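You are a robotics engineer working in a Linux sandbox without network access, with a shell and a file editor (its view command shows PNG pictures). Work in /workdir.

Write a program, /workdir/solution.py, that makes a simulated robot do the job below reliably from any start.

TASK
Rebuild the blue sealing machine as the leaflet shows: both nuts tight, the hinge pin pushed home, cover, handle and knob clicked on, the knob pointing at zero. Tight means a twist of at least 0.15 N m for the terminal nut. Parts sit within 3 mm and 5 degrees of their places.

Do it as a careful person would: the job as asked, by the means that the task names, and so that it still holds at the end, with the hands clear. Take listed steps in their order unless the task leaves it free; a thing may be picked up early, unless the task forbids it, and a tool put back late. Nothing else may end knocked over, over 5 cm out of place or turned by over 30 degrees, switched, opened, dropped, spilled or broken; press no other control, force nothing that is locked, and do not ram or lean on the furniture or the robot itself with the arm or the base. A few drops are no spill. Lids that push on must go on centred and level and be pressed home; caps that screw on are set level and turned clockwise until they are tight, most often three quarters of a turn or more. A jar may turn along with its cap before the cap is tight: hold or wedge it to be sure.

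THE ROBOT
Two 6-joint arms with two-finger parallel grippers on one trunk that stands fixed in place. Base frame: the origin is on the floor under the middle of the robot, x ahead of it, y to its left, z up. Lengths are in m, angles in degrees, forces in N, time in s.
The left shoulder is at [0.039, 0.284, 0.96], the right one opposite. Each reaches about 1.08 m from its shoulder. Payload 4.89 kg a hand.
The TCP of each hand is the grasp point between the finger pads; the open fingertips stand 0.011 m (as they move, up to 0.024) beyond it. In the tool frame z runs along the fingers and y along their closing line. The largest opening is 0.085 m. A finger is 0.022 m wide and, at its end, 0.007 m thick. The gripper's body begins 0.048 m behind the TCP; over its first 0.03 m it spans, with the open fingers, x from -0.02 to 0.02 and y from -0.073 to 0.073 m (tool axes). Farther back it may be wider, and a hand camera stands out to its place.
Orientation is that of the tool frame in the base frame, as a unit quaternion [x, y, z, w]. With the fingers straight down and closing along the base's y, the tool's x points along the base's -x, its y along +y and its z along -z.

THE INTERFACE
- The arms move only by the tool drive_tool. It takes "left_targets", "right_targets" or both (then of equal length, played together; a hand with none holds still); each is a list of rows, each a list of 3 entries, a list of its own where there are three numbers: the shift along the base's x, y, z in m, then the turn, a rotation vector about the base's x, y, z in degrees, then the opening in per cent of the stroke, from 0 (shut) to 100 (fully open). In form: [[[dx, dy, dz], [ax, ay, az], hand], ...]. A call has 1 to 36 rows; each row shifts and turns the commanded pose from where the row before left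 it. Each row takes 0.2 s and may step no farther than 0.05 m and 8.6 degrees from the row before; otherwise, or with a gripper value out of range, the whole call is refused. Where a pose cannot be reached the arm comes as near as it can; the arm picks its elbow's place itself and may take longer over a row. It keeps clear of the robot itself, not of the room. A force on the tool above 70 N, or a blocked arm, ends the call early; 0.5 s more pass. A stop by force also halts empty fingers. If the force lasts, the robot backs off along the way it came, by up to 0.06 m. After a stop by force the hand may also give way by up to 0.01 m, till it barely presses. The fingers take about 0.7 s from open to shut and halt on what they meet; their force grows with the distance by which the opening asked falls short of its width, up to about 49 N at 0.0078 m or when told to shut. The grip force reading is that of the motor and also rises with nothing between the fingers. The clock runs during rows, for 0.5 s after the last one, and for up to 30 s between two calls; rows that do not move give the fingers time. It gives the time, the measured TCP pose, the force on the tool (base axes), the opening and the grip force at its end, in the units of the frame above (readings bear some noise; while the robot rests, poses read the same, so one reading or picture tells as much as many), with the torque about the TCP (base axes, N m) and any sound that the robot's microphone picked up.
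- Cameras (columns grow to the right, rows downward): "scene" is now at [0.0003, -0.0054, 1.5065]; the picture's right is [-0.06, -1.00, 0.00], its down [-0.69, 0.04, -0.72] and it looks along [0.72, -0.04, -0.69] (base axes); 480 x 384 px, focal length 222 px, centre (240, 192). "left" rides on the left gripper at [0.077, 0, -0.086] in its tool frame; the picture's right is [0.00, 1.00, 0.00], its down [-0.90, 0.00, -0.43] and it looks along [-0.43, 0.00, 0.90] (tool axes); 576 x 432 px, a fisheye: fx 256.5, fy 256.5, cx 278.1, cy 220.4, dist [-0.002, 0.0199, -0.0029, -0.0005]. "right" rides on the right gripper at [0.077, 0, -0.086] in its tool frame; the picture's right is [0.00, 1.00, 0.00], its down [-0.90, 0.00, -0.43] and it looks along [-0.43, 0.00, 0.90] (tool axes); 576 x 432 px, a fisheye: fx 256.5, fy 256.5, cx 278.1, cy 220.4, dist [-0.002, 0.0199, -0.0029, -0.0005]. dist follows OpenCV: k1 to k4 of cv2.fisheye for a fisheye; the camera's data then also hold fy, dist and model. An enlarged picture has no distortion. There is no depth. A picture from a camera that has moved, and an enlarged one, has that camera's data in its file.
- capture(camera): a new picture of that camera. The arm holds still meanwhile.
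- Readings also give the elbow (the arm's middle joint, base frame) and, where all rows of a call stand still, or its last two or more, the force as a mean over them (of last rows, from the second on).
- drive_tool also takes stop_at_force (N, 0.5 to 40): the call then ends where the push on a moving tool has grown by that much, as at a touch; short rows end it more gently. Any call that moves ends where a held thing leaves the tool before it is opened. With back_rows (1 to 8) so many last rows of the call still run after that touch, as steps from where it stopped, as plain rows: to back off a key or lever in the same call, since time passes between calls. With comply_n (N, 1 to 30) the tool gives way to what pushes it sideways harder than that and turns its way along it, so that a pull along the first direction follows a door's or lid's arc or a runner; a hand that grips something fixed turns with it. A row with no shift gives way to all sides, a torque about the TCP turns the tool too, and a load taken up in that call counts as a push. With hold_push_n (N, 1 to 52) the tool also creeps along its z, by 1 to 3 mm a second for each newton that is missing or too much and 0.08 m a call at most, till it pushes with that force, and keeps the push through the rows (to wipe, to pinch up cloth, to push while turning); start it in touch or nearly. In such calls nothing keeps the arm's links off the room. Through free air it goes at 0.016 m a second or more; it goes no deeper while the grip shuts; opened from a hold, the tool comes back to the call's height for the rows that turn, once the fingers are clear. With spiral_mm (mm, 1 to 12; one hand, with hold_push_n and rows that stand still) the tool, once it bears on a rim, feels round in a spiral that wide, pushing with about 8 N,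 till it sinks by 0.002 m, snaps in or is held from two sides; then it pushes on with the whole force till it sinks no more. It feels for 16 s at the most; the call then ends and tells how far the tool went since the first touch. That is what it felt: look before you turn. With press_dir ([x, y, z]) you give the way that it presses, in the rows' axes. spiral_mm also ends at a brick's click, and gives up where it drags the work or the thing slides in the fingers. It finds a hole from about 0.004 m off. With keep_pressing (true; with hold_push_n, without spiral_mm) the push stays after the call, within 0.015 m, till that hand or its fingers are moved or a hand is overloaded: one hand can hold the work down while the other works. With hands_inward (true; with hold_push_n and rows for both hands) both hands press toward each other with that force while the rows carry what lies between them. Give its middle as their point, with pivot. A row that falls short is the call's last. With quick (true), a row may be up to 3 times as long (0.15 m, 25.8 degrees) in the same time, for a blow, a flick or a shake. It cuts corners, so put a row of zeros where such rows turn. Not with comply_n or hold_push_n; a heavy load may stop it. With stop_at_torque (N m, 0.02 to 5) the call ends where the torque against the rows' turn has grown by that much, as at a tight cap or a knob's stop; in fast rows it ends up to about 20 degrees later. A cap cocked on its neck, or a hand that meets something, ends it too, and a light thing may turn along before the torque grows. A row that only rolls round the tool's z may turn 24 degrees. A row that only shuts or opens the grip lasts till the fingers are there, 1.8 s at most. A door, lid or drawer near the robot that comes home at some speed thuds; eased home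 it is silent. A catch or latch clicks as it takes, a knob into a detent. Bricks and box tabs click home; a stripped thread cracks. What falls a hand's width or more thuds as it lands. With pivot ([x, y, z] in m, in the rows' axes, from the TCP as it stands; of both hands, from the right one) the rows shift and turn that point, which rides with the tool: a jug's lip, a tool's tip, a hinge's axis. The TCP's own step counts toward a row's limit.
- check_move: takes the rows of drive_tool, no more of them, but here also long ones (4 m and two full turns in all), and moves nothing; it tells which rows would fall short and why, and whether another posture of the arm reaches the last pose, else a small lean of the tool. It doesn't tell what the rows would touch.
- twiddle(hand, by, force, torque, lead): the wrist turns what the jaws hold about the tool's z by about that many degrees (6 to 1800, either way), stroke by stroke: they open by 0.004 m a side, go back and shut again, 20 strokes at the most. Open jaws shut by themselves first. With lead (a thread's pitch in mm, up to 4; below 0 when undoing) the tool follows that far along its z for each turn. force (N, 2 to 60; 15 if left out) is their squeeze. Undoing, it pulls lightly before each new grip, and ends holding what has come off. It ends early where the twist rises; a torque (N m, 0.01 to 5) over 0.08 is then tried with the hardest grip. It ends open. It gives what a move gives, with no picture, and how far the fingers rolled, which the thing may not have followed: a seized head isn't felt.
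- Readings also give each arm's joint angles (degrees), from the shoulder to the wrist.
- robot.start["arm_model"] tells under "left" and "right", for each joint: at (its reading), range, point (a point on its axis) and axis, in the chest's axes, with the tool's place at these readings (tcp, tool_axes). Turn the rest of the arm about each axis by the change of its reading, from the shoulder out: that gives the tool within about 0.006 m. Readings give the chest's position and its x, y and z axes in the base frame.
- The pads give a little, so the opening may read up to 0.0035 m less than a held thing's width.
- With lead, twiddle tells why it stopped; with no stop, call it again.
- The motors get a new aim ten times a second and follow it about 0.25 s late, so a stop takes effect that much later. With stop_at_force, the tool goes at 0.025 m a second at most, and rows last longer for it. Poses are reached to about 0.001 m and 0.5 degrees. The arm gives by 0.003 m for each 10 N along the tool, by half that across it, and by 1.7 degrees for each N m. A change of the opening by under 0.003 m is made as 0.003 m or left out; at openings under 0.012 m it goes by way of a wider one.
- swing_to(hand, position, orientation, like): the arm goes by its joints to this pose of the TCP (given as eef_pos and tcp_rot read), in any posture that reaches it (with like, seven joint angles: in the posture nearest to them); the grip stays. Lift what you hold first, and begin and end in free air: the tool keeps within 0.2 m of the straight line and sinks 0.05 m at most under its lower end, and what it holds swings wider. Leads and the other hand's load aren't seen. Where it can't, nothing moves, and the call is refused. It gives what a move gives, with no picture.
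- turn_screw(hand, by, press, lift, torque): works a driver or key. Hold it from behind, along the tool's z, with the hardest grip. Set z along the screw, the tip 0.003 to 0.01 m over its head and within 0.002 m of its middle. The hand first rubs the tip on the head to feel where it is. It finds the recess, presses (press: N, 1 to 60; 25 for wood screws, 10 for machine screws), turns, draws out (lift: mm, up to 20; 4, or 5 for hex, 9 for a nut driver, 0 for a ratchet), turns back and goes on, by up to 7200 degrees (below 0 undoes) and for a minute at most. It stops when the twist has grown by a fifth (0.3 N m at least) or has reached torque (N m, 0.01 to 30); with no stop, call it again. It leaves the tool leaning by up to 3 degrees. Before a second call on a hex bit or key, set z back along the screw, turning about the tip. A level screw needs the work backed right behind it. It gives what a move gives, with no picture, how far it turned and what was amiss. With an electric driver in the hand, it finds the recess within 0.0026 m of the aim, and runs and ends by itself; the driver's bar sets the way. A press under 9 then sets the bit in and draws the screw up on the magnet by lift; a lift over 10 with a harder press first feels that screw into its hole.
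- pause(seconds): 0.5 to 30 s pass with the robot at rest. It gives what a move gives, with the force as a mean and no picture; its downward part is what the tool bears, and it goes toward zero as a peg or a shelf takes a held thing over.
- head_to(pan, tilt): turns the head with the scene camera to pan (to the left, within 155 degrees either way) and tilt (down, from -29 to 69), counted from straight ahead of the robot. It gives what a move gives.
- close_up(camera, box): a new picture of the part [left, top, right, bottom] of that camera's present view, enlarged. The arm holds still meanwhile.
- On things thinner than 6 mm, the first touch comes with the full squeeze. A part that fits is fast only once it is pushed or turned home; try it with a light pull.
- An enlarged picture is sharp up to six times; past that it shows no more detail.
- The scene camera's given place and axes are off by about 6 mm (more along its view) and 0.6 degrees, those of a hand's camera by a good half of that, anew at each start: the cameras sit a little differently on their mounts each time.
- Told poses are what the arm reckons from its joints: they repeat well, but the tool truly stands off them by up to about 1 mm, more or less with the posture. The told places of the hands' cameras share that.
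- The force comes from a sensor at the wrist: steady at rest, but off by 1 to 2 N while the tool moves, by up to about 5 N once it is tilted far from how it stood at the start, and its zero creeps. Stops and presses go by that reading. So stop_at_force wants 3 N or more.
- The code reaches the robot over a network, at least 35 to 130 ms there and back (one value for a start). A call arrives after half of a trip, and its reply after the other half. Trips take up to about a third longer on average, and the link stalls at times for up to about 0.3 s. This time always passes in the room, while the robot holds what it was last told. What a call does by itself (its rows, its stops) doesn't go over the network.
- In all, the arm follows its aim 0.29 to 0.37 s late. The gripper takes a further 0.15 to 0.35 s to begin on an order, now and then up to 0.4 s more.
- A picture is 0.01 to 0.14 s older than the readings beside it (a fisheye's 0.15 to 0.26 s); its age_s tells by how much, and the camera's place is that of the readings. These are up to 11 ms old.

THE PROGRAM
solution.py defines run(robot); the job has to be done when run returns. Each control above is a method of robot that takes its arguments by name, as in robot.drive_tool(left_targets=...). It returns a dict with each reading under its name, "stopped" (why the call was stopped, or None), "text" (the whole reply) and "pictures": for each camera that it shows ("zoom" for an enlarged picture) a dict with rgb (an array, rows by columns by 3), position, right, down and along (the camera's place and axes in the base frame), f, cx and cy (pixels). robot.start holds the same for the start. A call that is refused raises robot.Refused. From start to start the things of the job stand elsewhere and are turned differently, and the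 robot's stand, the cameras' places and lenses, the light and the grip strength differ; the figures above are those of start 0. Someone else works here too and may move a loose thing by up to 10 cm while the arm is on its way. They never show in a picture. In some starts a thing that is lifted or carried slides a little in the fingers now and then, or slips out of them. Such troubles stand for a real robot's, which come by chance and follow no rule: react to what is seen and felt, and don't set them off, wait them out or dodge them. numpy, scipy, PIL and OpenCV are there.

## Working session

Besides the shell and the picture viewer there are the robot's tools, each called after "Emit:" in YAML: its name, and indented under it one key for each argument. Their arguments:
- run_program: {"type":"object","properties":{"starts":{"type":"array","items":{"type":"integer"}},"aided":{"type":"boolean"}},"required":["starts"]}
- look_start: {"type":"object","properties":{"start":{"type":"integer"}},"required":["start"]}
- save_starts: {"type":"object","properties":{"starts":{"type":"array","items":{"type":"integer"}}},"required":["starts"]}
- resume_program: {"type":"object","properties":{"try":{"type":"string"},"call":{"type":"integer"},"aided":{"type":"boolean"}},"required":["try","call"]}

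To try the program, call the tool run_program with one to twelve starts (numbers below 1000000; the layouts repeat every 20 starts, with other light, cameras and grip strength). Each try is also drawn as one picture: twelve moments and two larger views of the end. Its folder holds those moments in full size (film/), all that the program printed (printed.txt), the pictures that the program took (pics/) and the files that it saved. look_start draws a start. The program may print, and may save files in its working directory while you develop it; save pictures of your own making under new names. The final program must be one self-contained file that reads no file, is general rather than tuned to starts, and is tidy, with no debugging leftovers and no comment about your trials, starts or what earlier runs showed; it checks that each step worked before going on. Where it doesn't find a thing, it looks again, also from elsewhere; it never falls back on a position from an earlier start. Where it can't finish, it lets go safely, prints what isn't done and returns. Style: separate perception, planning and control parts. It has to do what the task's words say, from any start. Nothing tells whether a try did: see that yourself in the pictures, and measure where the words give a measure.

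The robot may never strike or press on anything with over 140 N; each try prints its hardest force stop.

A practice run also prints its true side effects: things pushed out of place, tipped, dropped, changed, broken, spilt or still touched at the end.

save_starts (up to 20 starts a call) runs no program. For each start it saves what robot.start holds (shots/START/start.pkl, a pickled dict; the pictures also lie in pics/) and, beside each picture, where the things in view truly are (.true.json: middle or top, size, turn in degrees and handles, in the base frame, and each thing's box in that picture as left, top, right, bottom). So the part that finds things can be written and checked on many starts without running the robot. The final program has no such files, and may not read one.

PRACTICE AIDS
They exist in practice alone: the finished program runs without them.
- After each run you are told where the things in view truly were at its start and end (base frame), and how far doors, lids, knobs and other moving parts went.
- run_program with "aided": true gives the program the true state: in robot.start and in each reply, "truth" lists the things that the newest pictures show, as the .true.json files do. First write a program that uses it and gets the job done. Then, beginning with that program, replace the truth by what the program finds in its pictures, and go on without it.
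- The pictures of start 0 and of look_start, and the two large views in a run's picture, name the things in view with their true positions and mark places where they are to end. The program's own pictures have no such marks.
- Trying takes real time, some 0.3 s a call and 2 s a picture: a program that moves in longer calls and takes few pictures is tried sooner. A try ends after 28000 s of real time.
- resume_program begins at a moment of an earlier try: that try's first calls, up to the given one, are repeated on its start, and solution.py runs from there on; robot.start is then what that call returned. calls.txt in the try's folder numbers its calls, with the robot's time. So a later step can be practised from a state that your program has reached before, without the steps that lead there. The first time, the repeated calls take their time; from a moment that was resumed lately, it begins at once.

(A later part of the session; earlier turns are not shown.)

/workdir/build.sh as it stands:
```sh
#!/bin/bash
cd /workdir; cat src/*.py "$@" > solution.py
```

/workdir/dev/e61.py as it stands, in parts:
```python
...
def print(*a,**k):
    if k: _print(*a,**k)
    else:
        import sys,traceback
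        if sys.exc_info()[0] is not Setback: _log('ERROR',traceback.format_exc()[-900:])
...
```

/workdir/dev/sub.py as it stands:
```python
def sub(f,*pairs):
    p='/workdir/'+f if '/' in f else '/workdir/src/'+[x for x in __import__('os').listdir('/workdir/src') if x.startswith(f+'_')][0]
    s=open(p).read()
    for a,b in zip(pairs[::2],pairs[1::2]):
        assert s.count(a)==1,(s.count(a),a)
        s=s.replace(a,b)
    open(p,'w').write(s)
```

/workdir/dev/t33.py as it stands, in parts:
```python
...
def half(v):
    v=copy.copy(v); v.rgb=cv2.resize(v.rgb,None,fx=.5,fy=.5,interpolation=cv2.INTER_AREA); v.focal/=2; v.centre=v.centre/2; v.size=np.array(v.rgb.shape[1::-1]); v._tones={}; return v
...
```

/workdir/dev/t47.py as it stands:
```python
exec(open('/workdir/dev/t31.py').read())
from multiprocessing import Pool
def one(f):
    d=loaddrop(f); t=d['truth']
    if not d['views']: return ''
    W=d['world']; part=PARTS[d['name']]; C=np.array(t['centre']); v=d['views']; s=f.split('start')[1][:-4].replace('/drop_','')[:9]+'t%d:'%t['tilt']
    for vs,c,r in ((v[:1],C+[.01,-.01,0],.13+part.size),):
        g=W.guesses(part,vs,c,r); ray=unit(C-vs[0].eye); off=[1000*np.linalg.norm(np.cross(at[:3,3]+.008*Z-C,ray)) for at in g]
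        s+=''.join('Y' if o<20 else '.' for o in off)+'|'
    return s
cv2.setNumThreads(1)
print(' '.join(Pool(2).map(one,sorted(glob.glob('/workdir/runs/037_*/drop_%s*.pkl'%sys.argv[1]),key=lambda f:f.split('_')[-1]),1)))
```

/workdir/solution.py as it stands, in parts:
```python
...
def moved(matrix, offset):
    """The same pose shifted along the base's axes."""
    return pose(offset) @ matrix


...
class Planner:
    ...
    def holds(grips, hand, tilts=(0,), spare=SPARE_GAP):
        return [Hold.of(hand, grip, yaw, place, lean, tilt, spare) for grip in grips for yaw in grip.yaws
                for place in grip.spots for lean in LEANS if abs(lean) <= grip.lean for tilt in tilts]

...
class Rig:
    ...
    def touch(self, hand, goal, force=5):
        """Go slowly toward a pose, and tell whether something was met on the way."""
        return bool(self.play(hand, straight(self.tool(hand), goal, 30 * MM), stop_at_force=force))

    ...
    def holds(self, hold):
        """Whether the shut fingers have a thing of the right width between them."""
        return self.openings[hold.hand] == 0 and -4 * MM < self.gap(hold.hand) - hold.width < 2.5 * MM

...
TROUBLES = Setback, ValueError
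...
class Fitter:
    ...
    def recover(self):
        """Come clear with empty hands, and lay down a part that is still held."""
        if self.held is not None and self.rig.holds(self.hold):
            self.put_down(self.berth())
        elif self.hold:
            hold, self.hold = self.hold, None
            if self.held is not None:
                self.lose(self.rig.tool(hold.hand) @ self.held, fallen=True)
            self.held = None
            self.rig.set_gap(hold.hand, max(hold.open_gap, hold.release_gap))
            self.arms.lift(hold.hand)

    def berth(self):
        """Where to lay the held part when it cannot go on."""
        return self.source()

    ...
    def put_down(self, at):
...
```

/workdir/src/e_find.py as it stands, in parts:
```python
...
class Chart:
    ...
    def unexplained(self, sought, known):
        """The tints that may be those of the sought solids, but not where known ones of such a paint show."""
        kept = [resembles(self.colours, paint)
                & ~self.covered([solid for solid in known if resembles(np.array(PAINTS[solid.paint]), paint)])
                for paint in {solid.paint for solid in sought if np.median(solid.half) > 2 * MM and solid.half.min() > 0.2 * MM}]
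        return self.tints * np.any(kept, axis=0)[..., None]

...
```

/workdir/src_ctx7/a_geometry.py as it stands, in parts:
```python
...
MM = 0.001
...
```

```bash
cd /workdir && export OMP_NUM_THREADS=1 OPENBLAS_NUM_THREADS=1; cat dev/common.py | head -20; python3 - <<'E'
exec(open('/workdir/dev/sub.py').read())
sub('e','if np.median(solid.half) > 2 * MM and solid.half.min() > 0.2 * MM}]','if solid.half.min() > 0.5 * MM}]')
E
python3 dev/t47.py strip 2>&1 | tail; cat src/f_eyes.py
```

```text
import pickle,sys,glob,json,time,os
for f in sorted(glob.glob('/workdir/src/*.py')): exec(compile(open(f).read(),f,'exec'))
np.set_printoptions(suppress=True,precision=3,linewidth=200)
def overlay(view,solids,at,sc=1,im=None,col=(255,0,0)):
    if im is None: im=cv2.resize(view.rgb,None,fx=sc,fy=sc,interpolation=cv2.INTER_CUBIC)
    e,px,n=seen_outline(view,solids,at,5)
    for p,w in zip(px,e.weights):
        if np.abs(p).max()<5000: cv2.circle(im,tuple(np.round(((p+.5)*sc-.5)*16).astype(int)),12,col if w>=.5 else (255,255,0),-1,cv2.LINE_AA,4)
    return im
def show(ims,cols,name='/tmp/m.png',sc=1):
    H=max(i.shape[0] for i in ims);W=max(i.shape[1] for i in ims)
    M=np.zeros(((len(ims)+cols-1)//cols*H,cols*W,3),np.uint8)
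    for k,i in enumerate(ims): M[k//cols*H:k//cols*H+i.shape[0],k%cols*W:k%cols*W+i.shape[1]]=i
    if sc!=1: M=cv2.resize(M,None,fx=sc,fy=sc,interpolation=cv2.INTER_AREA)
    cv2.imwrite(name,M[...,::-1])
def loadpic(f):
    p=json.load(open(f[:-4]+'.json')); p['rgb']=cv2.imread(f)[...,::-1].copy(); return p
def tip_of(gap): return 0.011+np.sqrt(0.0575**2-(0.037-(0.0853-gap)/2)**2)-0.044
def rough_blinds(gap):
    g=gap*500; t=tip_of(gap)*1000; out=[box((-30,30),(-45,45),(-120,-48),'black')]
16stript0:Y...| 19stript0:Y...|  9stript6:....| 17stript0:..| 18stript90:Y.| 5stript90:Y...|
# ======================================================================
# Perception: the cameras
# ======================================================================

class Eyes:
    """Takes pictures, and knows how the cameras truly sit on their mounts."""

    def __init__(self, rig):
        self.rig = rig
        self.lenses = {name: View(picture) for name, picture in rig.reading["pictures"].items()}
        self.corrections = {name: pose() for name in self.lenses}
        self.mounts = {hand: inverse(rig.tool(hand)) @ self.lenses[hand].told for hand in HANDS}

    def pixels(self, name, points):
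        """Where points lie in a camera's present view."""
        lens = self.lenses[name]
        told = self.rig.tool(name) @ self.mounts[name] if name in HANDS else lens.told
        return project(told @ self.corrections[name], lens.focal, lens.centre, lens.lens, points)

    def view(self, name, picture):
        blinds = placed(gripper_blinds(self.rig.gap(name)), self.rig.tool(name)) if name in HANDS else []
        return View(picture, self.corrections[name], blinds)

    def wide(self, name):
        """A whole picture of a camera."""
        picture = self.rig.call("capture", camera=name)["pictures"][name]
        self.lenses[name] = View(picture)
        return self.view(name, picture)

    def enlarged(self, name, low, high):
        """An enlarged picture of the view between two pixels, as far as the view goes."""
        size = self.lenses[name].size
        low, high = np.clip(low, 0, size), np.clip(high, 0, size)
        half = np.maximum((high - low) / 2, size[1] / 12)
        middle = np.clip((low + high) / 2, half, size - half)
        corners = [int(round(value)) for value in np.r_[middle - half, middle + half]]
        return self.view(name, self.rig.call("close_up", camera=name, box=corners)["pictures"]["zoom"])

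    def close(self, name, points):
        """An enlarged picture that takes in the points."""
        pixels = self.pixels(name, points)
        return self.enlarged(name, pixels.min(0), pixels.max(0))

    def tiles(self, centre, radius):
        """Enlarged pictures from the head that cover the table round a point."""
        pixels = self.pixels("scene", [centre + apply(turn(Z, yaw), radius * X) for yaw in ALL_ROUND])
        low, high = (np.clip(corner, 0, self.lenses["scene"].size) for corner in (pixels.min(0), pixels.max(0)))
        step = (high - low) / (3, 2)
        return [self.enlarged("scene", low + step * (tile - 0.04), low + step * (tile + 1.04))
                for tile in grid(range(3), range(2))]

    def finger_sight(self, hand):
        """A picture of a hand's own pads, and their gap."""
        gap = self.rig.gap(hand)
        return self.close(hand, apply(self.rig.tool(hand), corners_of(finger_pads(gap), 12 * MM))), gap

    def calibrate(self, hand, shots):
        """Find from pictures of the pads where the hand's camera sits. Tells whether that worked."""
        tool = self.rig.tool(hand)

        def sights(at):
            return [(view.behind(placed(finger_links(gap), at)), finger_pads(gap)) for view, gap in shots]

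        rough = locate(sights(tool), tool, spread(5, 0.6), (11, 11, 11), grain=1.2, keep=5)
        fit = fit_shape(sights(rough.at), rough.at, spread(5, 0.6), (0.8, 0.4, 0.3), tool)
        if fit.support > 0.72:
            self.correct(hand, shots[-1][0], fit.at, tool)
        return fit.support > 0.72

    def correct(self, name, view, seen, known):
        """Move a camera on its mount, so that a thing which it saw at one pose lies at the known one."""
        self.corrections[name] = inverse(view.told) @ known @ inverse(seen) @ view.camera


# ======================================================================
# Perception: close measurements with a hand's camera
# ======================================================================

TRUSTED, SURE, CLEARLY = 0.5, 0.65, 0.08


def sights_of(views, solids, others=()):
    return [(view.behind(view.blinds + list(others)), solids) for view in views]


class Gauge:
    """Measures things that are roughly known already, and keeps the world up to date."""

    def __init__(self, eyes, world):
        self.eyes, self.world = eyes, world

    def views(self, hand, points=()):
        """The whole picture of a hand that has come to rest, and an enlarged one round each point."""
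        self.eyes.rig.rest()
        return [self.eyes.wide(hand)] + [self.close(hand, point, 25 * MM) for point in points]

    def close(self, hand, point, radius):
        return self.eyes.close(hand, point + grid(*[(-radius, radius)] * 3))

    def loose(self, views, part):
        """Measure a loose part. Tells whether it lay about where it was thought to."""
        world, at = self.world, self.world.loose[part.name]
        attitude, on_rest = part.attitude(at), world.on_rest(part)
        lie = part.lie(attitude)
        solids, lowered = placed(part.solids, lie), lie @ spot(0, 0, -part.raised)
        rest = placed(part.rest, lowered) if on_rest else []
        others = world.standing() + world.lying(part.name, part.name if on_rest else None)
        fit = locate(sights_of(views, solids + rest, others), at @ inverse(lie), spread((8, 8, 2), (0.2, 0.2, 6)),
                     (10, 10, 0), (0, 0, 4 * (part.period(attitude) > 1)), grain=1.5)
        if on_rest and fit.support > TRUSTED:
            world.rests[part.name] = fit.at @ lowered
            fit = locate(sights_of(views, solids + placed(rest, pose(), 0.0), others), fit.at,
                         spread((2, 2, 0.5), (0.2, 0.2, 1)), (0, 0, 0), grain=1.5)
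        if fit.support < TRUSTED:
            return False
        marked = part.solids is KNOB and attitude is UPRIGHT
        world.loose[part.name] = self.by_mark(views[-1], fit.at @ lie) if marked else fit.at @ lie
        return True

    def tumbled(self, views, part, place, eye):
        """The merit and the pose of a part that lies anyhow, from pictures taken at two sides.

        It was seen at a place on the ground from an eye, but may as well lie askew on something, nearer to that eye.
        """
        others = self.world.standing() + self.world.lying()
        nearer = (eye - place[:3, 3]) / (eye[2] - place[2, 3])
        swerve, pitch = (np.degrees(min(length * MM / part.size, 0.45)) for length in (13, 24))
        best, most, grain = (0.0, place), 0.0, 2 if part.round else 3.5
        rises = (0, 6, 16, 26) if part.round or place[2, 3] < self.world.table + 20 * MM else (0, 6, 16, 26, -12, -22)
        for rise, attitude in itertools.product(rises, part.attitudes):
            lie, period = part.lie(attitude), part.period(attitude)
            sights = sights_of(views, placed(part.solids, lie), others)
            belief = spread((12, 12, 6), (10, pitch, swerve)) if rise else spread((12, 12, 1), (0.2, 0.2, swerve))
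            ranges = (12, 9, 6 * (rise != 0)), (0, pitch * (rise != 0 and not part.round), swerve * (period > 1))
            at = max((locate(sights, moved(place, rise * MM * nearer) @ turn(Z, yaw), belief, *ranges, grain)
                      for yaw in range(0, period, 45 if part.round else 180)), key=lambda fit: fit.evidence).at
            singles = [locate([sight], at, spread((3, 3, 0.5), (0.2, 0.2, swerve)), (3, 3, 0),
                              (0, 0, 20 * (part.round and period > 1)), grain=1.5) for sight in sights]
            painted = np.mean([likeness(*sight, at) for sight in sights])
            evidence = painted * sum(fit.evidence - CLEARLY * fit.count * (rise != 0) for fit in singles)
            if evidence > most:
                best, most = (painted + np.mean([fit.support for fit in singles]), at @ lie), evidence
        return best

    @staticmethod
    def by_mark(view, knob):
        """The knob's pose, turned to where its mark is seen."""
        turns = [turn(Z, yaw) for yaw in range(0, 360, 2)]
        marks = np.array([apply(knob @ by, grid([0], (-4, -6, -8, -9.5), [16.3]) * MM) for by in turns])
        shade = sample(view.tones(0.8), view.project(marks))[..., 0].mean(1)
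        return knob @ turns[sum(np.roll(shade, k) for k in range(-4, 5)).argmin()]

    @classmethod
    def by_slope(cls, view, knob):
        """The same from an enlarged picture, and finer, by the slope of the mark's middle line."""
        knob = cls.by_mark(view, knob)
        along, across = np.linspace(-9.7, -2, 30), np.linspace(-3, 3, 61)
        points = grid(across, along, [16.3]).reshape(len(across), len(along), 3) * MM
        shade = sample(view.tones(0.8), view.project(apply(knob, points)))[..., 0]
        dark, light = np.percentile(shade, (15, 70))
        ink = np.clip(3 * (light - shade) / max(light - dark, 1) - 1, 1e-6, 1)
        return knob @ turn(Z, -np.degrees(np.polyfit(along, across @ ink / ink.sum(0), 1)[0]))

    def held(self, views, part, hold, guess):
        """The pose of a part between the pads, where it may have slid or swung; None if it is not seen."""
        sights, best = sights_of(views, placed(part.solids, inverse(hold.anchor))), None
        for slide, swing in ((1, 1), (4, 3), (12, 12)):
            belief = spread((0.4 + 0.6 * slide, 0.3, 0.4 + 0.5 * slide), (0.2, swing, 2 if part.round else 0.4))
            fit = locate(sights, guess @ hold.anchor, belief, (slide, 0, slide), (0, swing, 0))
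            if best is None or fit.support > best.support + CLEARLY:
                best = fit
            if slide > 1 and best.support > SURE:
                break
        return best.at @ inverse(hold.anchor) if best.support > TRUSTED else None

    def machine(self, views, others=(), but=None):
        """Measure the body as this hand sees it. Tells whether it stood about where it was thought to."""
        sights = sights_of(views, self.world.assembly(but), others)
        for reach, twist, grain in ((4, 0, 1.0), (15, 3, 2.0)):
            belief = spread((reach, reach, 2.5), (0.15, 0.15, 0.3 + twist))
            fit = locate(sights, level(self.world.body), belief, (reach, reach, 2), (0, 0, twist), grain)
            if fit.support > TRUSTED:
                self.world.body = fit.at
                return True
        return False

    def fitted(self, views, part, expected, others=(), play=(2, 2, 5), twist=(0, 3, 1.5)):
        """The pose of a part in the machine, within some play (mm, degrees) of what is expected; or None."""
        sights = sights_of(views, part.solids, self.world.machine(but=part.name) + list(others))
        flat, free = (locate(sights, expected, spread(np.maximum(shifts, 0.5), np.maximum(turns, 0.2)), shifts, turns)
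                      for shifts, turns in ((np.multiply(play, X + Y), np.multiply(twist, Z)), (play, twist)))
        fit = flat if flat.support > max(free.support - 2 * CLEARLY, TRUSTED) else free
        return fit.at if fit.support > TRUSTED else None
```

```bash
cd /workdir && export OMP_NUM_THREADS=1 OPENBLAS_NUM_THREADS=1; cat dev/t13.py dev/t15.py; (time python3 dev/t13.py 0 1 2 3 4 5 6 7 8 9 2>&1 | tail -12) & (python3 dev/t13.py 10 11 12 13 14 15 16 17 18 19 2>&1 | tail -12); wait
```

```text
import glob,pickle,json,sys,time
for f in ['a_geometry','b_solids','c_models','d_fit','e_find']: exec(compile(open('/workdir/src/%s.py'%f).read(),f,'exec'))
np.set_printoptions(suppress=True,precision=2,linewidth=200)
N={'knob':'knob','bar':'bar','cover':'cover','handle':'handle','arm':'pressing','first nut':'nut','second nut':'nut','strip':'heating','pin':'hinge pin'}
ims=[]; MM_=[]
def MERIT(f,m): MM_.append((m,f.support))
for s in map(int,sys.argv[1:]):
    L=pickle.load(open('/workdir/runs/008_start%d/log.pkl'%s,'rb')); t0=time.time()
    full=View(L['full']); W=World()
    MM_.clear(); B=Chart([full],np.array([.75,0,.73]),.5,.007).seek(BODY,360,least=0.0); vs=[View(p) for p in L['scene']]
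    bm=sorted(MM_)[::-1][:2]; B=fit_body(vs[:1],B)
    W.body=level(B.at); b=L['T']['sealing machine body']; off=W.body[:3,3]-[*b['centre'][:2],.73]
    W.leaflet=find_leaflet([full]+vs,W.body); t1=time.time()
    out='%d body %.2f %s %.0f'%(s,B.support,(off*1000).round(),wrap(heading(W.body)-b['yaw']))
    out+=' bm '+'/'.join('%.0f'%(m*10) for m,_ in bm); l=L['T'].get('leaflet')
    if l: out+=' leaf %s %.0f'%(((apply(W.leaflet,[0,.0965,0])-off-l['centre'])[:2]*1000).round(),wrap(heading(W.leaflet)-l['yaw']))
    C=Chart([v.behind(W.standing()) for v in vs],W.body[:3,3],.55)
    for n,p in sorted(PARTS.items(),key=lambda q:-np.ptp(corners_of(q[1].solids),axis=0).max()):
        MM_.clear(); ok=W.find(p,C); MM_.sort(reverse=True); q='/'.join('%.0f'%(m*10) for m,_ in MM_[:2])
        if ok:
            A=W.loose[n]; t=min((t for k,t in L['T'].items() if N[n] in k),key=lambda t:np.linalg.norm(A[:2,3]-t['centre'][:2]))
            out+=' | %s %.0f %.0f'%(n[:4],np.linalg.norm(A[:2,3]-off[:2]-t['centre'][:2])*1000,0 if 'nut' in n else wrap(2*(heading(A)-t['yaw']))/2 if len(p.alike)==2 else wrap(heading(A)-t['yaw']))+' '+q
        else: out+=' | %s NONE '%n+q
    print(out,'t %.0f %.0f'%(t1-t0,time.time()-t1),flush=True)
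    im=np.clip(128+100*np.dstack([C.tints[...,0]+C.tints[...,1],C.tints[...,0],C.tints[...,0]+C.tints[...,2]]),0,255).astype(np.uint8)
    for p in C.clutter(W.lying()): im[tuple(((p-C.cells[0,0])[:2]/C.cell).round().astype(int))]=(255,0,255)
    ims.append(im[::-1,::-1])
cv2.imwrite('/tmp/m%s.png'%sys.argv[1],np.hstack(ims)[...,::-1])
exec(open('/workdir/dev/common.py').read())
Ws=pickle.load(open('/workdir/dev/worlds.pkl','rb'))
def fk(S,h,q):
    m=S['arm_model'][h]; T=pose(np.array(m['tcp'])+S['chest position'],np.array(m['tool_axes']).T); q=np.insert(q,2,0)
    for k in range(6,-1,-1):
        p=np.array(m['point'][k])+S['chest position']; T=pose(p)@turn(m['axis'][k],q[k]-m['at'][k])@pose(-p)@T
    return T
if sys.argv[1]=='fk':
  S=Ws[0][1]; rng=np.random.default_rng(0)
  for h in HANDS:
    K=Kinematics(S,h); e=[]
    for k in range(200):
        T=pose(rng.uniform((.5,-.3,.74),(.95,.3,1)))@turn(Z,rng.uniform(0,360))@FINGERS_DOWN@turn(Y,rng.uniform(-45,45))
        q=K.solve(T[None])[0][0]
        if np.isfinite(q).all(): e.append(apart(fk(S,h,q),T))
    print(h,len(e),np.max(e,0))
  sys.exit()
for s in map(int,sys.argv[1:]):
    d,S=Ws[s]; W=World(**copy.deepcopy(d)); P=Planner(S,W); t0=time.time(); out='%d:'%s; at=dict(PARKED)
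    def go(h,goal,gap,load=(),but=None):
        global out
        o=other(h)
        if at[o] is not PARKED[o]:
            if P.route(o,at[o],PARKED[o],.04) is None: out+=' NOPARK'
            at[o]=PARKED[o]
        r=P.route(h,at[h],goal,gap,load,but)
        if r is None: out+=' NOROUTE'
        at[h]=goal
    desc=lambda H,T:'%s%d'%(H.hand[0].upper(),round(np.degrees(np.arcsin(H.tool[:3,2]@H.anchor[:3,0]))))+('T%.0f'%apart(H.tool,H.pick)[1] if apart(H.tool,H.pick)[1]>1 else '')+'N'*(H.spare<.01)
    o=P.overlook(apply(W.body,[0,0,DECK*MM]),(.14,.18)); out+=' look '+(o[0] if o else 'NONE'); go(*o,FULL_GAP)
    for n,p in PARTS.items():
        out+=' |'
        for k in range(3):
            T=P.transfer(p)
            if T: T.source=W.loose[n]@T.first
            if T is None: out+=' NONE'; break
            H=T.hold; go(H.hand,moved(T.source@H.pick,LIFT*Z),H.open_gap)
            load=placed(p.solids,inverse(H.tool))
            if T.stage is not None:
                go(H.hand,moved(T.stage@T.alike@H.tool,LIFT*Z),H.width,load,n); W.loose[n]=T.stage; out+=' stage '+desc(H,T.source@H.tool); continue
            seat=W.seat(p)@T.alike
            go(H.hand,P.poised(p,p.depth*MM+HOVER)@T.alike@H.tool,H.width,load,n); out+=' '+desc(H,seat@H.tool)
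            at[H.hand]=moved(seat@H.tool,LIFT*Z)
            break
        del W.loose[n]; W.fitted[n]=inverse(W.body)@W.seat(p)
        if n=='pin':
            H=P.hold_on_seat(p,p.grips); out+='' if H else ' NOREGRIP'
        if p.clicks:
            H=P.hold_on_seat(p,[Grip(0,16.5,ALL_ROUND[::3])]); out+='' if H else ' NOTHUMB'
        if 'nut' in n:
            r=P.stroke(p)
            if r is None: out+=' NOSTROKE'
            else: out+=' s%d %s'%(r[1],desc(r[0],W.body@p.seat@r[0].tool)); go(r[0].hand,moved(W.body@p.seat@r[0].tool,LIFT*Z),.04)
    print(out,'t%.0f'%(time.time()-t0),flush=True)
Traceback (most recent call last):
  File "/workdir/dev/t13.py", line 8, in <module>
    L=pickle.load(open('/workdir/runs/008_start%d/log.pkl'%s,'rb')); t0=time.time()
                  ~~~~^^^^^^^^^^^^^^^^^^^^^^^^^^^^^^^^^^^^^^^^^^^^
FileNotFoundError: [Errno 2] No such file or directory: '/workdir/runs/008_start10/log.pkl'
0 body 0.82 [  5. -12.   3.] -1 bm  | arm 3 -1  | stri 2 -1  | bar 3 -1  | cove 5 -1  | hand 6 0  | pin 2 -1  | knob 4 -0  | firs 4 0  | seco 7 0  t 4 7
1 body 0.80 [ -7.   3. -10.] 1 bm  | arm 1 -0  | stri 1 0  | bar 1 0  | cove 0 -1  | hand 3 0  | pin 1 -0  | knob 0 4  | firs 0 0  | seco 0 0  t 3 7
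2 body 0.84 [-3.  8. -2.] 0 bm  leaf [ 1. -0.] -0 | arm 2 0  | stri 0 0  | bar 0 0  | cove 1 0  | hand 1 0  | pin 1 0  | knob 1 -7  | firs 0 0  | seco 1 0  t 3 7
3 body 0.81 [-6. -6.  0.] 1 bm  | arm 2 1  | stri 1 1  | bar 4 0  | cove 5 0  | hand 7 0  | pin 5 -0  | knob 4 5  | firs 2 0  | seco 6 0  t 4 7
4 body 0.83 [  9.   3. -10.] 0 bm  | arm 1 0  | stri 2 0  | bar 3 0  | cove 2 0  | hand 2 1  | pin 1 0  | knob 0 -8  | firs 1 0  | seco 1 0  t 3 11
5 body 0.82 [  1.   7. -13.] -0 bm  | arm 2 -1  | stri 0 0  | bar 1 0  | cove 1 0  | hand 1 -1  | pin 1 -1  | knob 1 -7  | firs 1 0  | seco 1 0  t 3 7
6 body 0.84 [ 0. -1.  0.] -1 bm  leaf [ 5. -1.] -1 | arm 1 -0  | stri 1 -1  | bar 1 0  | cove 1 -1  | hand 1 1  | pin 3 -1  | knob 2 -27  | firs 1 0  | seco 1 0  t 3 12
7 body 0.83 [-7. -1. -7.] -0 bm  | arm 1 -0  | stri 1 -0  | bar 2 -1  | cove 4 -0  | hand 2 -1  | pin 2 -1  | knob 5 10  | firs 2 0  | seco 2 0  t 3 7
8 body 0.82 [ 6.  3. -6.] 0 bm  leaf [ 4. -0.] -1 | arm 1 -0  | stri 1 -0  | bar 1 -0  | cove 1 0  | hand 2 -0  | pin 2 -0  | knob 1 -29  | firs 1 0  | seco 1 0  t 3 8
9 body 0.82 [ 4.  5. -3.] 1 bm  leaf [2. 2.] 1 | arm 5 1  | stri 2 1  | bar 4 0  | cove 5 1  | hand 6 2  | pin 4 0  | knob 3 -8  | firs 4 0  | seco 4 0  t 3 9
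real	1m58.870s
user	1m58.325s
sys	0m1.017s
```

```bash
cd /workdir && export OMP_NUM_THREADS=1 OPENBLAS_NUM_THREADS=1; (time python3 dev/t15.py 0 1 2 3 4 5 6 7 8 9 2>&1 | tail -12) & (python3 dev/t15.py 10 11 12 13 14 15 16 17 18 19 2>&1 | tail -12); wait
```

```text
0: look left | R0 | R0 | R0 | L0 s120 L0 | L10 s120 R0 | L0 | R0 | R0 | L0 t6
1: look right | R0 | R0 | R0 | L0 s120 L0 | L20 s120 R0 | R0 | R0 | R0 | L20 t7
2: look right | R0 | R0 | R0 | L10 s120 R0 | R10 s120 R0 | R10 | R0 | R0 | L20 t7
3: look right | R0 | R0 | R0 | L0 s120 L0 | R0 s120 R0 | L10 | R0 | R0 | L10 t7
4: look right | R0 | R0 | R0 | L0 s120 R0 | R10 s120 R0 | L10 | R0 | R0 | L20T7 t7
5: look left | R0 | R0 | R0 | L10 s120 R0 | L10 s120 L0 | L0 | R-10 | R-20 | L10 t8
6: look left | R10 | L0 | L0 | L0 s120 L0 | R0 s120 R0 | L0 | R0 | R0 | L10 t8
7: look left | R20 | L0 | L0 | L0 s120 L0 | L0 s120 L0 | L0 | L0 | L0 | L10 t7
8: look left | R10 | L10 | L0 | L0 s120 L0 | R0 s120 R0 | L0 | R0 | R0 | L0 t7
9: look right | R20 | R0 | R0 | L0 s120 L0 | R10 s120 R10 | R0 | R0 | R20 | L10 t7
10: look right | R10 | R0 | R0 | L0 s120 L0 | R10 s120 R10 | R0 | R0 | R20 | L30 t7
11: look right | R10 | stage L20 R-20 | R20 | L20 s90 L20 | R20 s120 R10 | R-30 | R10 | R0 | L20 t7
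12: look right | R0 | R0 | R0 | R10 s120 R0 | L10 s120 R0 | R0 | R0 | R-10 | L30 t8
13: look right | R20 | R20 | R20 | L10 s105 L20 | R10 s120 R10 | L30 | R10 | R0 | L30 t8
14: look left | R0 | L0 | L0 | L0 s120 L0 | L0 s120 L0 | L0 | R0 | R0 | L0 t7
15: look right | R10 | L10 | L20 | L10 s120 L10 | L20 s120 R10 | L10 | R10 | R0 | L10 t7
16: look left | R20 | L10 | L10 | L10 s120 L10 | L20 s120 R20 | L10 | R20 | R0 | L30 t7
17: look left | R10 | L10 | L0 | L20 s120 L0 | L10 s120 L20 | L0 | L-30 | R10 | L0 t9
18: look left | R0 | L0 | R0 | L0 s120 L0 | L10 s120 R0 | L0 | R0 | R0 | L0 t7
19: look right | R0 | R10 | R10 | L10 s120 L20 | L20 s120 R0 | R-30 | R10 | R10 | L20 t7
real	1m11.323s
user	1m10.244s
sys	0m0.435s
```

```bash
cd /workdir && cat src/h_control.py
```

```text
# ======================================================================
# Control: the robot's readings, its plain moves, and moves by feel
# ======================================================================

GIVE = 0.25 * MM


class Setback(Exception):
    """A step did not work out."""


class Rig:
    """The robot with its latest readings."""

    def __init__(self, robot):
        self.robot = robot
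        self.reading = robot.start
        self.openings = dict.fromkeys(HANDS, 100.0)
        self.zeros = dict.fromkeys(HANDS, np.zeros(3))
        self.snapped = False

    def call(self, control, **arguments):
        try:
            reply = getattr(self.robot, control)(**arguments)
        except self.robot.Refused as refusal:
            raise Setback(f"{control} was refused ({refusal})") from refusal
        self.reading = {**self.reading, **reply}
        self.snapped |= "snap" in str(reply.get("heard"))
        return reply

    def tool(self, hand):
        return pose(self.reading[hand + "_eef_pos"], Rotation.from_quat(self.reading[hand + "_tcp_rot"]).as_matrix())

    def gap(self, hand):
        return self.reading[hand + "_finger_gap"]

    def force(self, hand):
        return np.array(self.reading[hand + "_force"]) - self.zeros[hand]

    def twist(self, hand, point):
        """The torque on the tool about the upright through a point."""
        return self.reading[hand + "_torque"][2] + np.cross(self.tool(hand)[:3, 3] - point, self.force(hand))[2]

    def rest(self, seconds=0.5):
        self.call("pause", seconds=seconds)

    def tare(self, hand):
        """Take the force that the resting tool feels now as none, and forget what was heard."""
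        self.rest()
        self.zeros[hand] = np.array(self.reading[hand + "_mean force"])
        self.snapped = False

    def play(self, hand, path, **options):
        """Go through the poses, a row each. Tells why the robot stopped early, if it did."""
        rows, last = [], self.tool(hand)
        for at in path:
            roll = Rotation.from_matrix(at[:3, :3] @ last[:3, :3].T).as_rotvec(degrees=True)
            rows.append([(at[:3, 3] - last[:3, 3]).tolist(), roll.tolist(), self.openings[hand]])
            last = at
        for first in range(0, len(rows), 36):
            stopped = self.call("drive_tool", **{hand + "_targets": rows[first:first + 36]}, **options)["stopped"]
            if stopped:
                return stopped
        return None

    def follow(self, hand, path, **options):
        """Go through poses in free air."""
        stopped = self.play(hand, path, **options)
        if stopped:
            raise Setback(f"the {hand} arm was stopped ({stopped})")

    def line(self, hand, goal, **options):
        self.follow(hand, straight(self.tool(hand), goal, 30 * MM), **options)

    def touch(self, hand, goal, force=5):
        """Go slowly toward a pose, and tell whether something was met on the way."""
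        return bool(self.play(hand, straight(self.tool(hand), goal, 30 * MM), stop_at_force=force))

    def ask_gap(self, hand, gap):
        """Set the opening that the next moves will carry."""
        self.openings[hand] = float(np.clip(100 * gap / FULL_GAP, 0, 100))

    def set_gap(self, hand, gap):
        self.ask_gap(hand, gap)
        self.play(hand, [self.tool(hand)] * 3)

    def holds(self, hold):
        """Whether the shut fingers have a thing of the right width between them."""
        return self.openings[hold.hand] == 0 and -4 * MM < self.gap(hold.hand) - hold.width < 2.5 * MM

    def align(self, hand, goal, way, probes, within=0.25 * MM):
        """Come to rest at a pose, so that the probes (tool frame) are in line along the way.

        The joints stick, so each try swings out a little and comes back.
        """
        self.line(hand, goal)
        for attempt in range(10):
            here = self.tool(hand)
            miss = apply(here, probes) - apply(goal, probes)
            if np.linalg.norm(np.cross(miss, way), axis=1).max() < within * (1 + attempt / 8):
                break
            aim = between(here, goal, 0.6)
            aside = turn(way, 137 * attempt)[:3, :3] @ unit(np.cross(way, X + Y + Z))
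            out = moved(aim @ turn(Z, 1.5 * (-1) ** attempt), (2.5 * aside - 4 * way) * MM)
            self.follow(hand, [out, moved(aim, -3 * MM * way), aim])

    def press(self, hand, way, force, travel):
        """Push along a way in small steps, yielding to the sides, up to the force, the travel or a snap."""
        start = self.tool(hand)[:3, 3]
        for _ in range(60):
            felt = self.force(hand)
            push, left = -felt @ way, travel - (self.tool(hand)[:3, 3] - start) @ way
            if self.snapped or push > force or left < 0.4 * MM:
                break
            aside = felt + push * way
            aside *= np.clip(1 - 1.0 / max(np.linalg.norm(aside), 1e-6), 0, 1)
            step = min(np.clip(2 * GIVE * (force - push), MM, 2 * MM), left) * way + np.clip(0.8 * GIVE * aside, -MM, MM)
            if self.play(hand, [moved(self.tool(hand), step)]):
                break

    def rock(self, hand, upright, point, tilt, twist):
        """Rock and twist the pressing tool about a point, so that what it presses on cannot stay cocked."""
        for side in (X, Y, unit(X + Y), unit(X - Y)):
            if self.snapped:
                break
            tool = self.tool(hand)
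            centred = pose(rotation=upright[:3, :3] @ tool[:3, :3].T) @ moved(tool, -point)
            self.play(hand, [moved(turn(side, share * tilt) @ turn(Z, share * twist) @ centred, point)
                             for share in (0.5, 1, 0.5, 0, -0.5, -1, -0.5, 0)])

    def ease(self, hand):
        """Give way until the tool bears next to nothing, so that it will not lurch when it lets go."""
        for _ in range(5):
            felt = self.force(hand)
            if np.linalg.norm(felt) < 3:
                break
            self.play(hand, [moved(self.tool(hand), GIVE * felt * np.array([0.5, 0.5, 1.0]))])


class Arms:
    """Moves along planned ways, and takes and leaves things. One hand works while the other is parked."""

    def __init__(self, rig, planner):
        self.rig, self.planner = rig, planner

    def park(self, *hands):
        for hand in hands:
            distance, angle = apart(self.rig.tool(hand), PARKED[hand])
            if distance > 10 * MM or angle > 5:
                self.move(hand, PARKED[hand])

    def travel(self, hand, goal, gap=None, load=(), but=None):
        self.park(other(hand))
        self.move(hand, goal, gap, load, but)

    def move(self, hand, goal, gap=None, load=(), but=None):
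        rig = self.rig
        path = self.planner.route(hand, rig.tool(hand), goal, max(rig.gap(hand), gap or 0), load, but)
        if path is None:
            raise Setback(f"the {hand} arm has no free way")
        if gap is not None:
            rig.ask_gap(hand, gap)
        rig.follow(hand, path)
        if apart(rig.tool(hand), goal)[0] > MM:
            rig.line(hand, goal)
        if apart(rig.tool(hand), goal)[0] > 5 * MM:
            raise Setback(f"the {hand} arm fell short")

    def lift(self, hand, height=LIFT):
        tool = self.rig.tool(hand)
        self.rig.line(hand, self.planner.raised(hand, tool, tool[2, 3] + height))

    def take_up(self, hand, load, but):
        self.rig.follow(hand, self.planner.lift_off(hand, self.rig.tool(hand), self.rig.gap(hand), load, but))

    def reach_down(self, hand, tool):
        """Lower the open hand to a pose, or to just above the ground if that comes a little sooner."""
        if self.rig.touch(hand, tool):
            if apart(self.rig.tool(hand), tool)[0] > 5 * MM:
                raise Setback("the fingers met something on the way down")
            self.lift(hand, 2 * MM)

    def skim(self, hand, tool, height=1.3 * MM):
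        """Feel for the ground near a pose, and stay so high above it."""
        self.set_down(hand, tool)
        self.lift(hand, height + GIVE * self.rig.force(hand)[2])

    def shut_on(self, hold):
        self.rig.set_gap(hold.hand, 0)
        if not self.rig.holds(hold):
            raise Setback("the fingers did not get hold of it")

    def let_go(self, hold):
        self.rig.ease(hold.hand)
        self.rig.set_gap(hold.hand, hold.release_gap)
        if rolled(self.rig.tool(hold.hand)):
            self.rig.follow(hold.hand, [self.rig.tool(hold.hand) @ shift(z=-LIFT * (k + 1) / 8) for k in range(8)])
        self.lift(hold.hand)

    def set_down(self, hand, tool):
        """Lower the hand toward a pose, until it or what it holds stands on something."""
        self.rig.line(hand, moved(tool, 12 * MM * Z))
        self.rig.tare(hand)
        if not self.rig.touch(hand, moved(tool, 4 * MM * Z), 4):
            self.rig.press(hand, -Z, 2.5, 10 * MM)
```

```bash
cd /workdir && python3 - <<'E'
exec(open('/workdir/dev/sub.py').read())
sub('i','''        if self.held is not None and self.rig.holds(self.hold):
            self.put_down(self.berth())
        elif self.hold:
''','''        if self.carries():
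            try:
                self.put_down(self.berth())
            except TROUBLES as trouble:
                print(f"{self.part.name}: it cannot be laid back, because {trouble}")
        if self.carries():
            self.arms.lower(self.hold.hand)
        if self.hold:
''','''    def berth(self):
        """Where to lay''','''    def carries(self):
        return self.held is not None and self.rig.holds(self.hold)

    def berth(self):
        """Where to lay''')
sub('h','''    def take_up(self, hand, load, but):''','''    def lower(self, hand):
        """Go straight down until the hand, or what it holds, meets something."""
        tool = self.rig.tool(hand)
        self.rig.touch(hand, moved(tool, (self.planner.world.table - tool[2, 3]) * Z), 4)

    def take_up(self, hand, load, but):''')
E
./build.sh dev/log.py dev/e61.py; python3 -c "
import ast;ast.parse(open('/workdir/solution.py').read())"; ls resume.txt; df -h /workdir | tail -1; du -sh runs
```

```text
/dev/vda        252G  7.6G   74G  10% /
5.8G	runsls: cannot access 'resume.txt': No such file or directory
```

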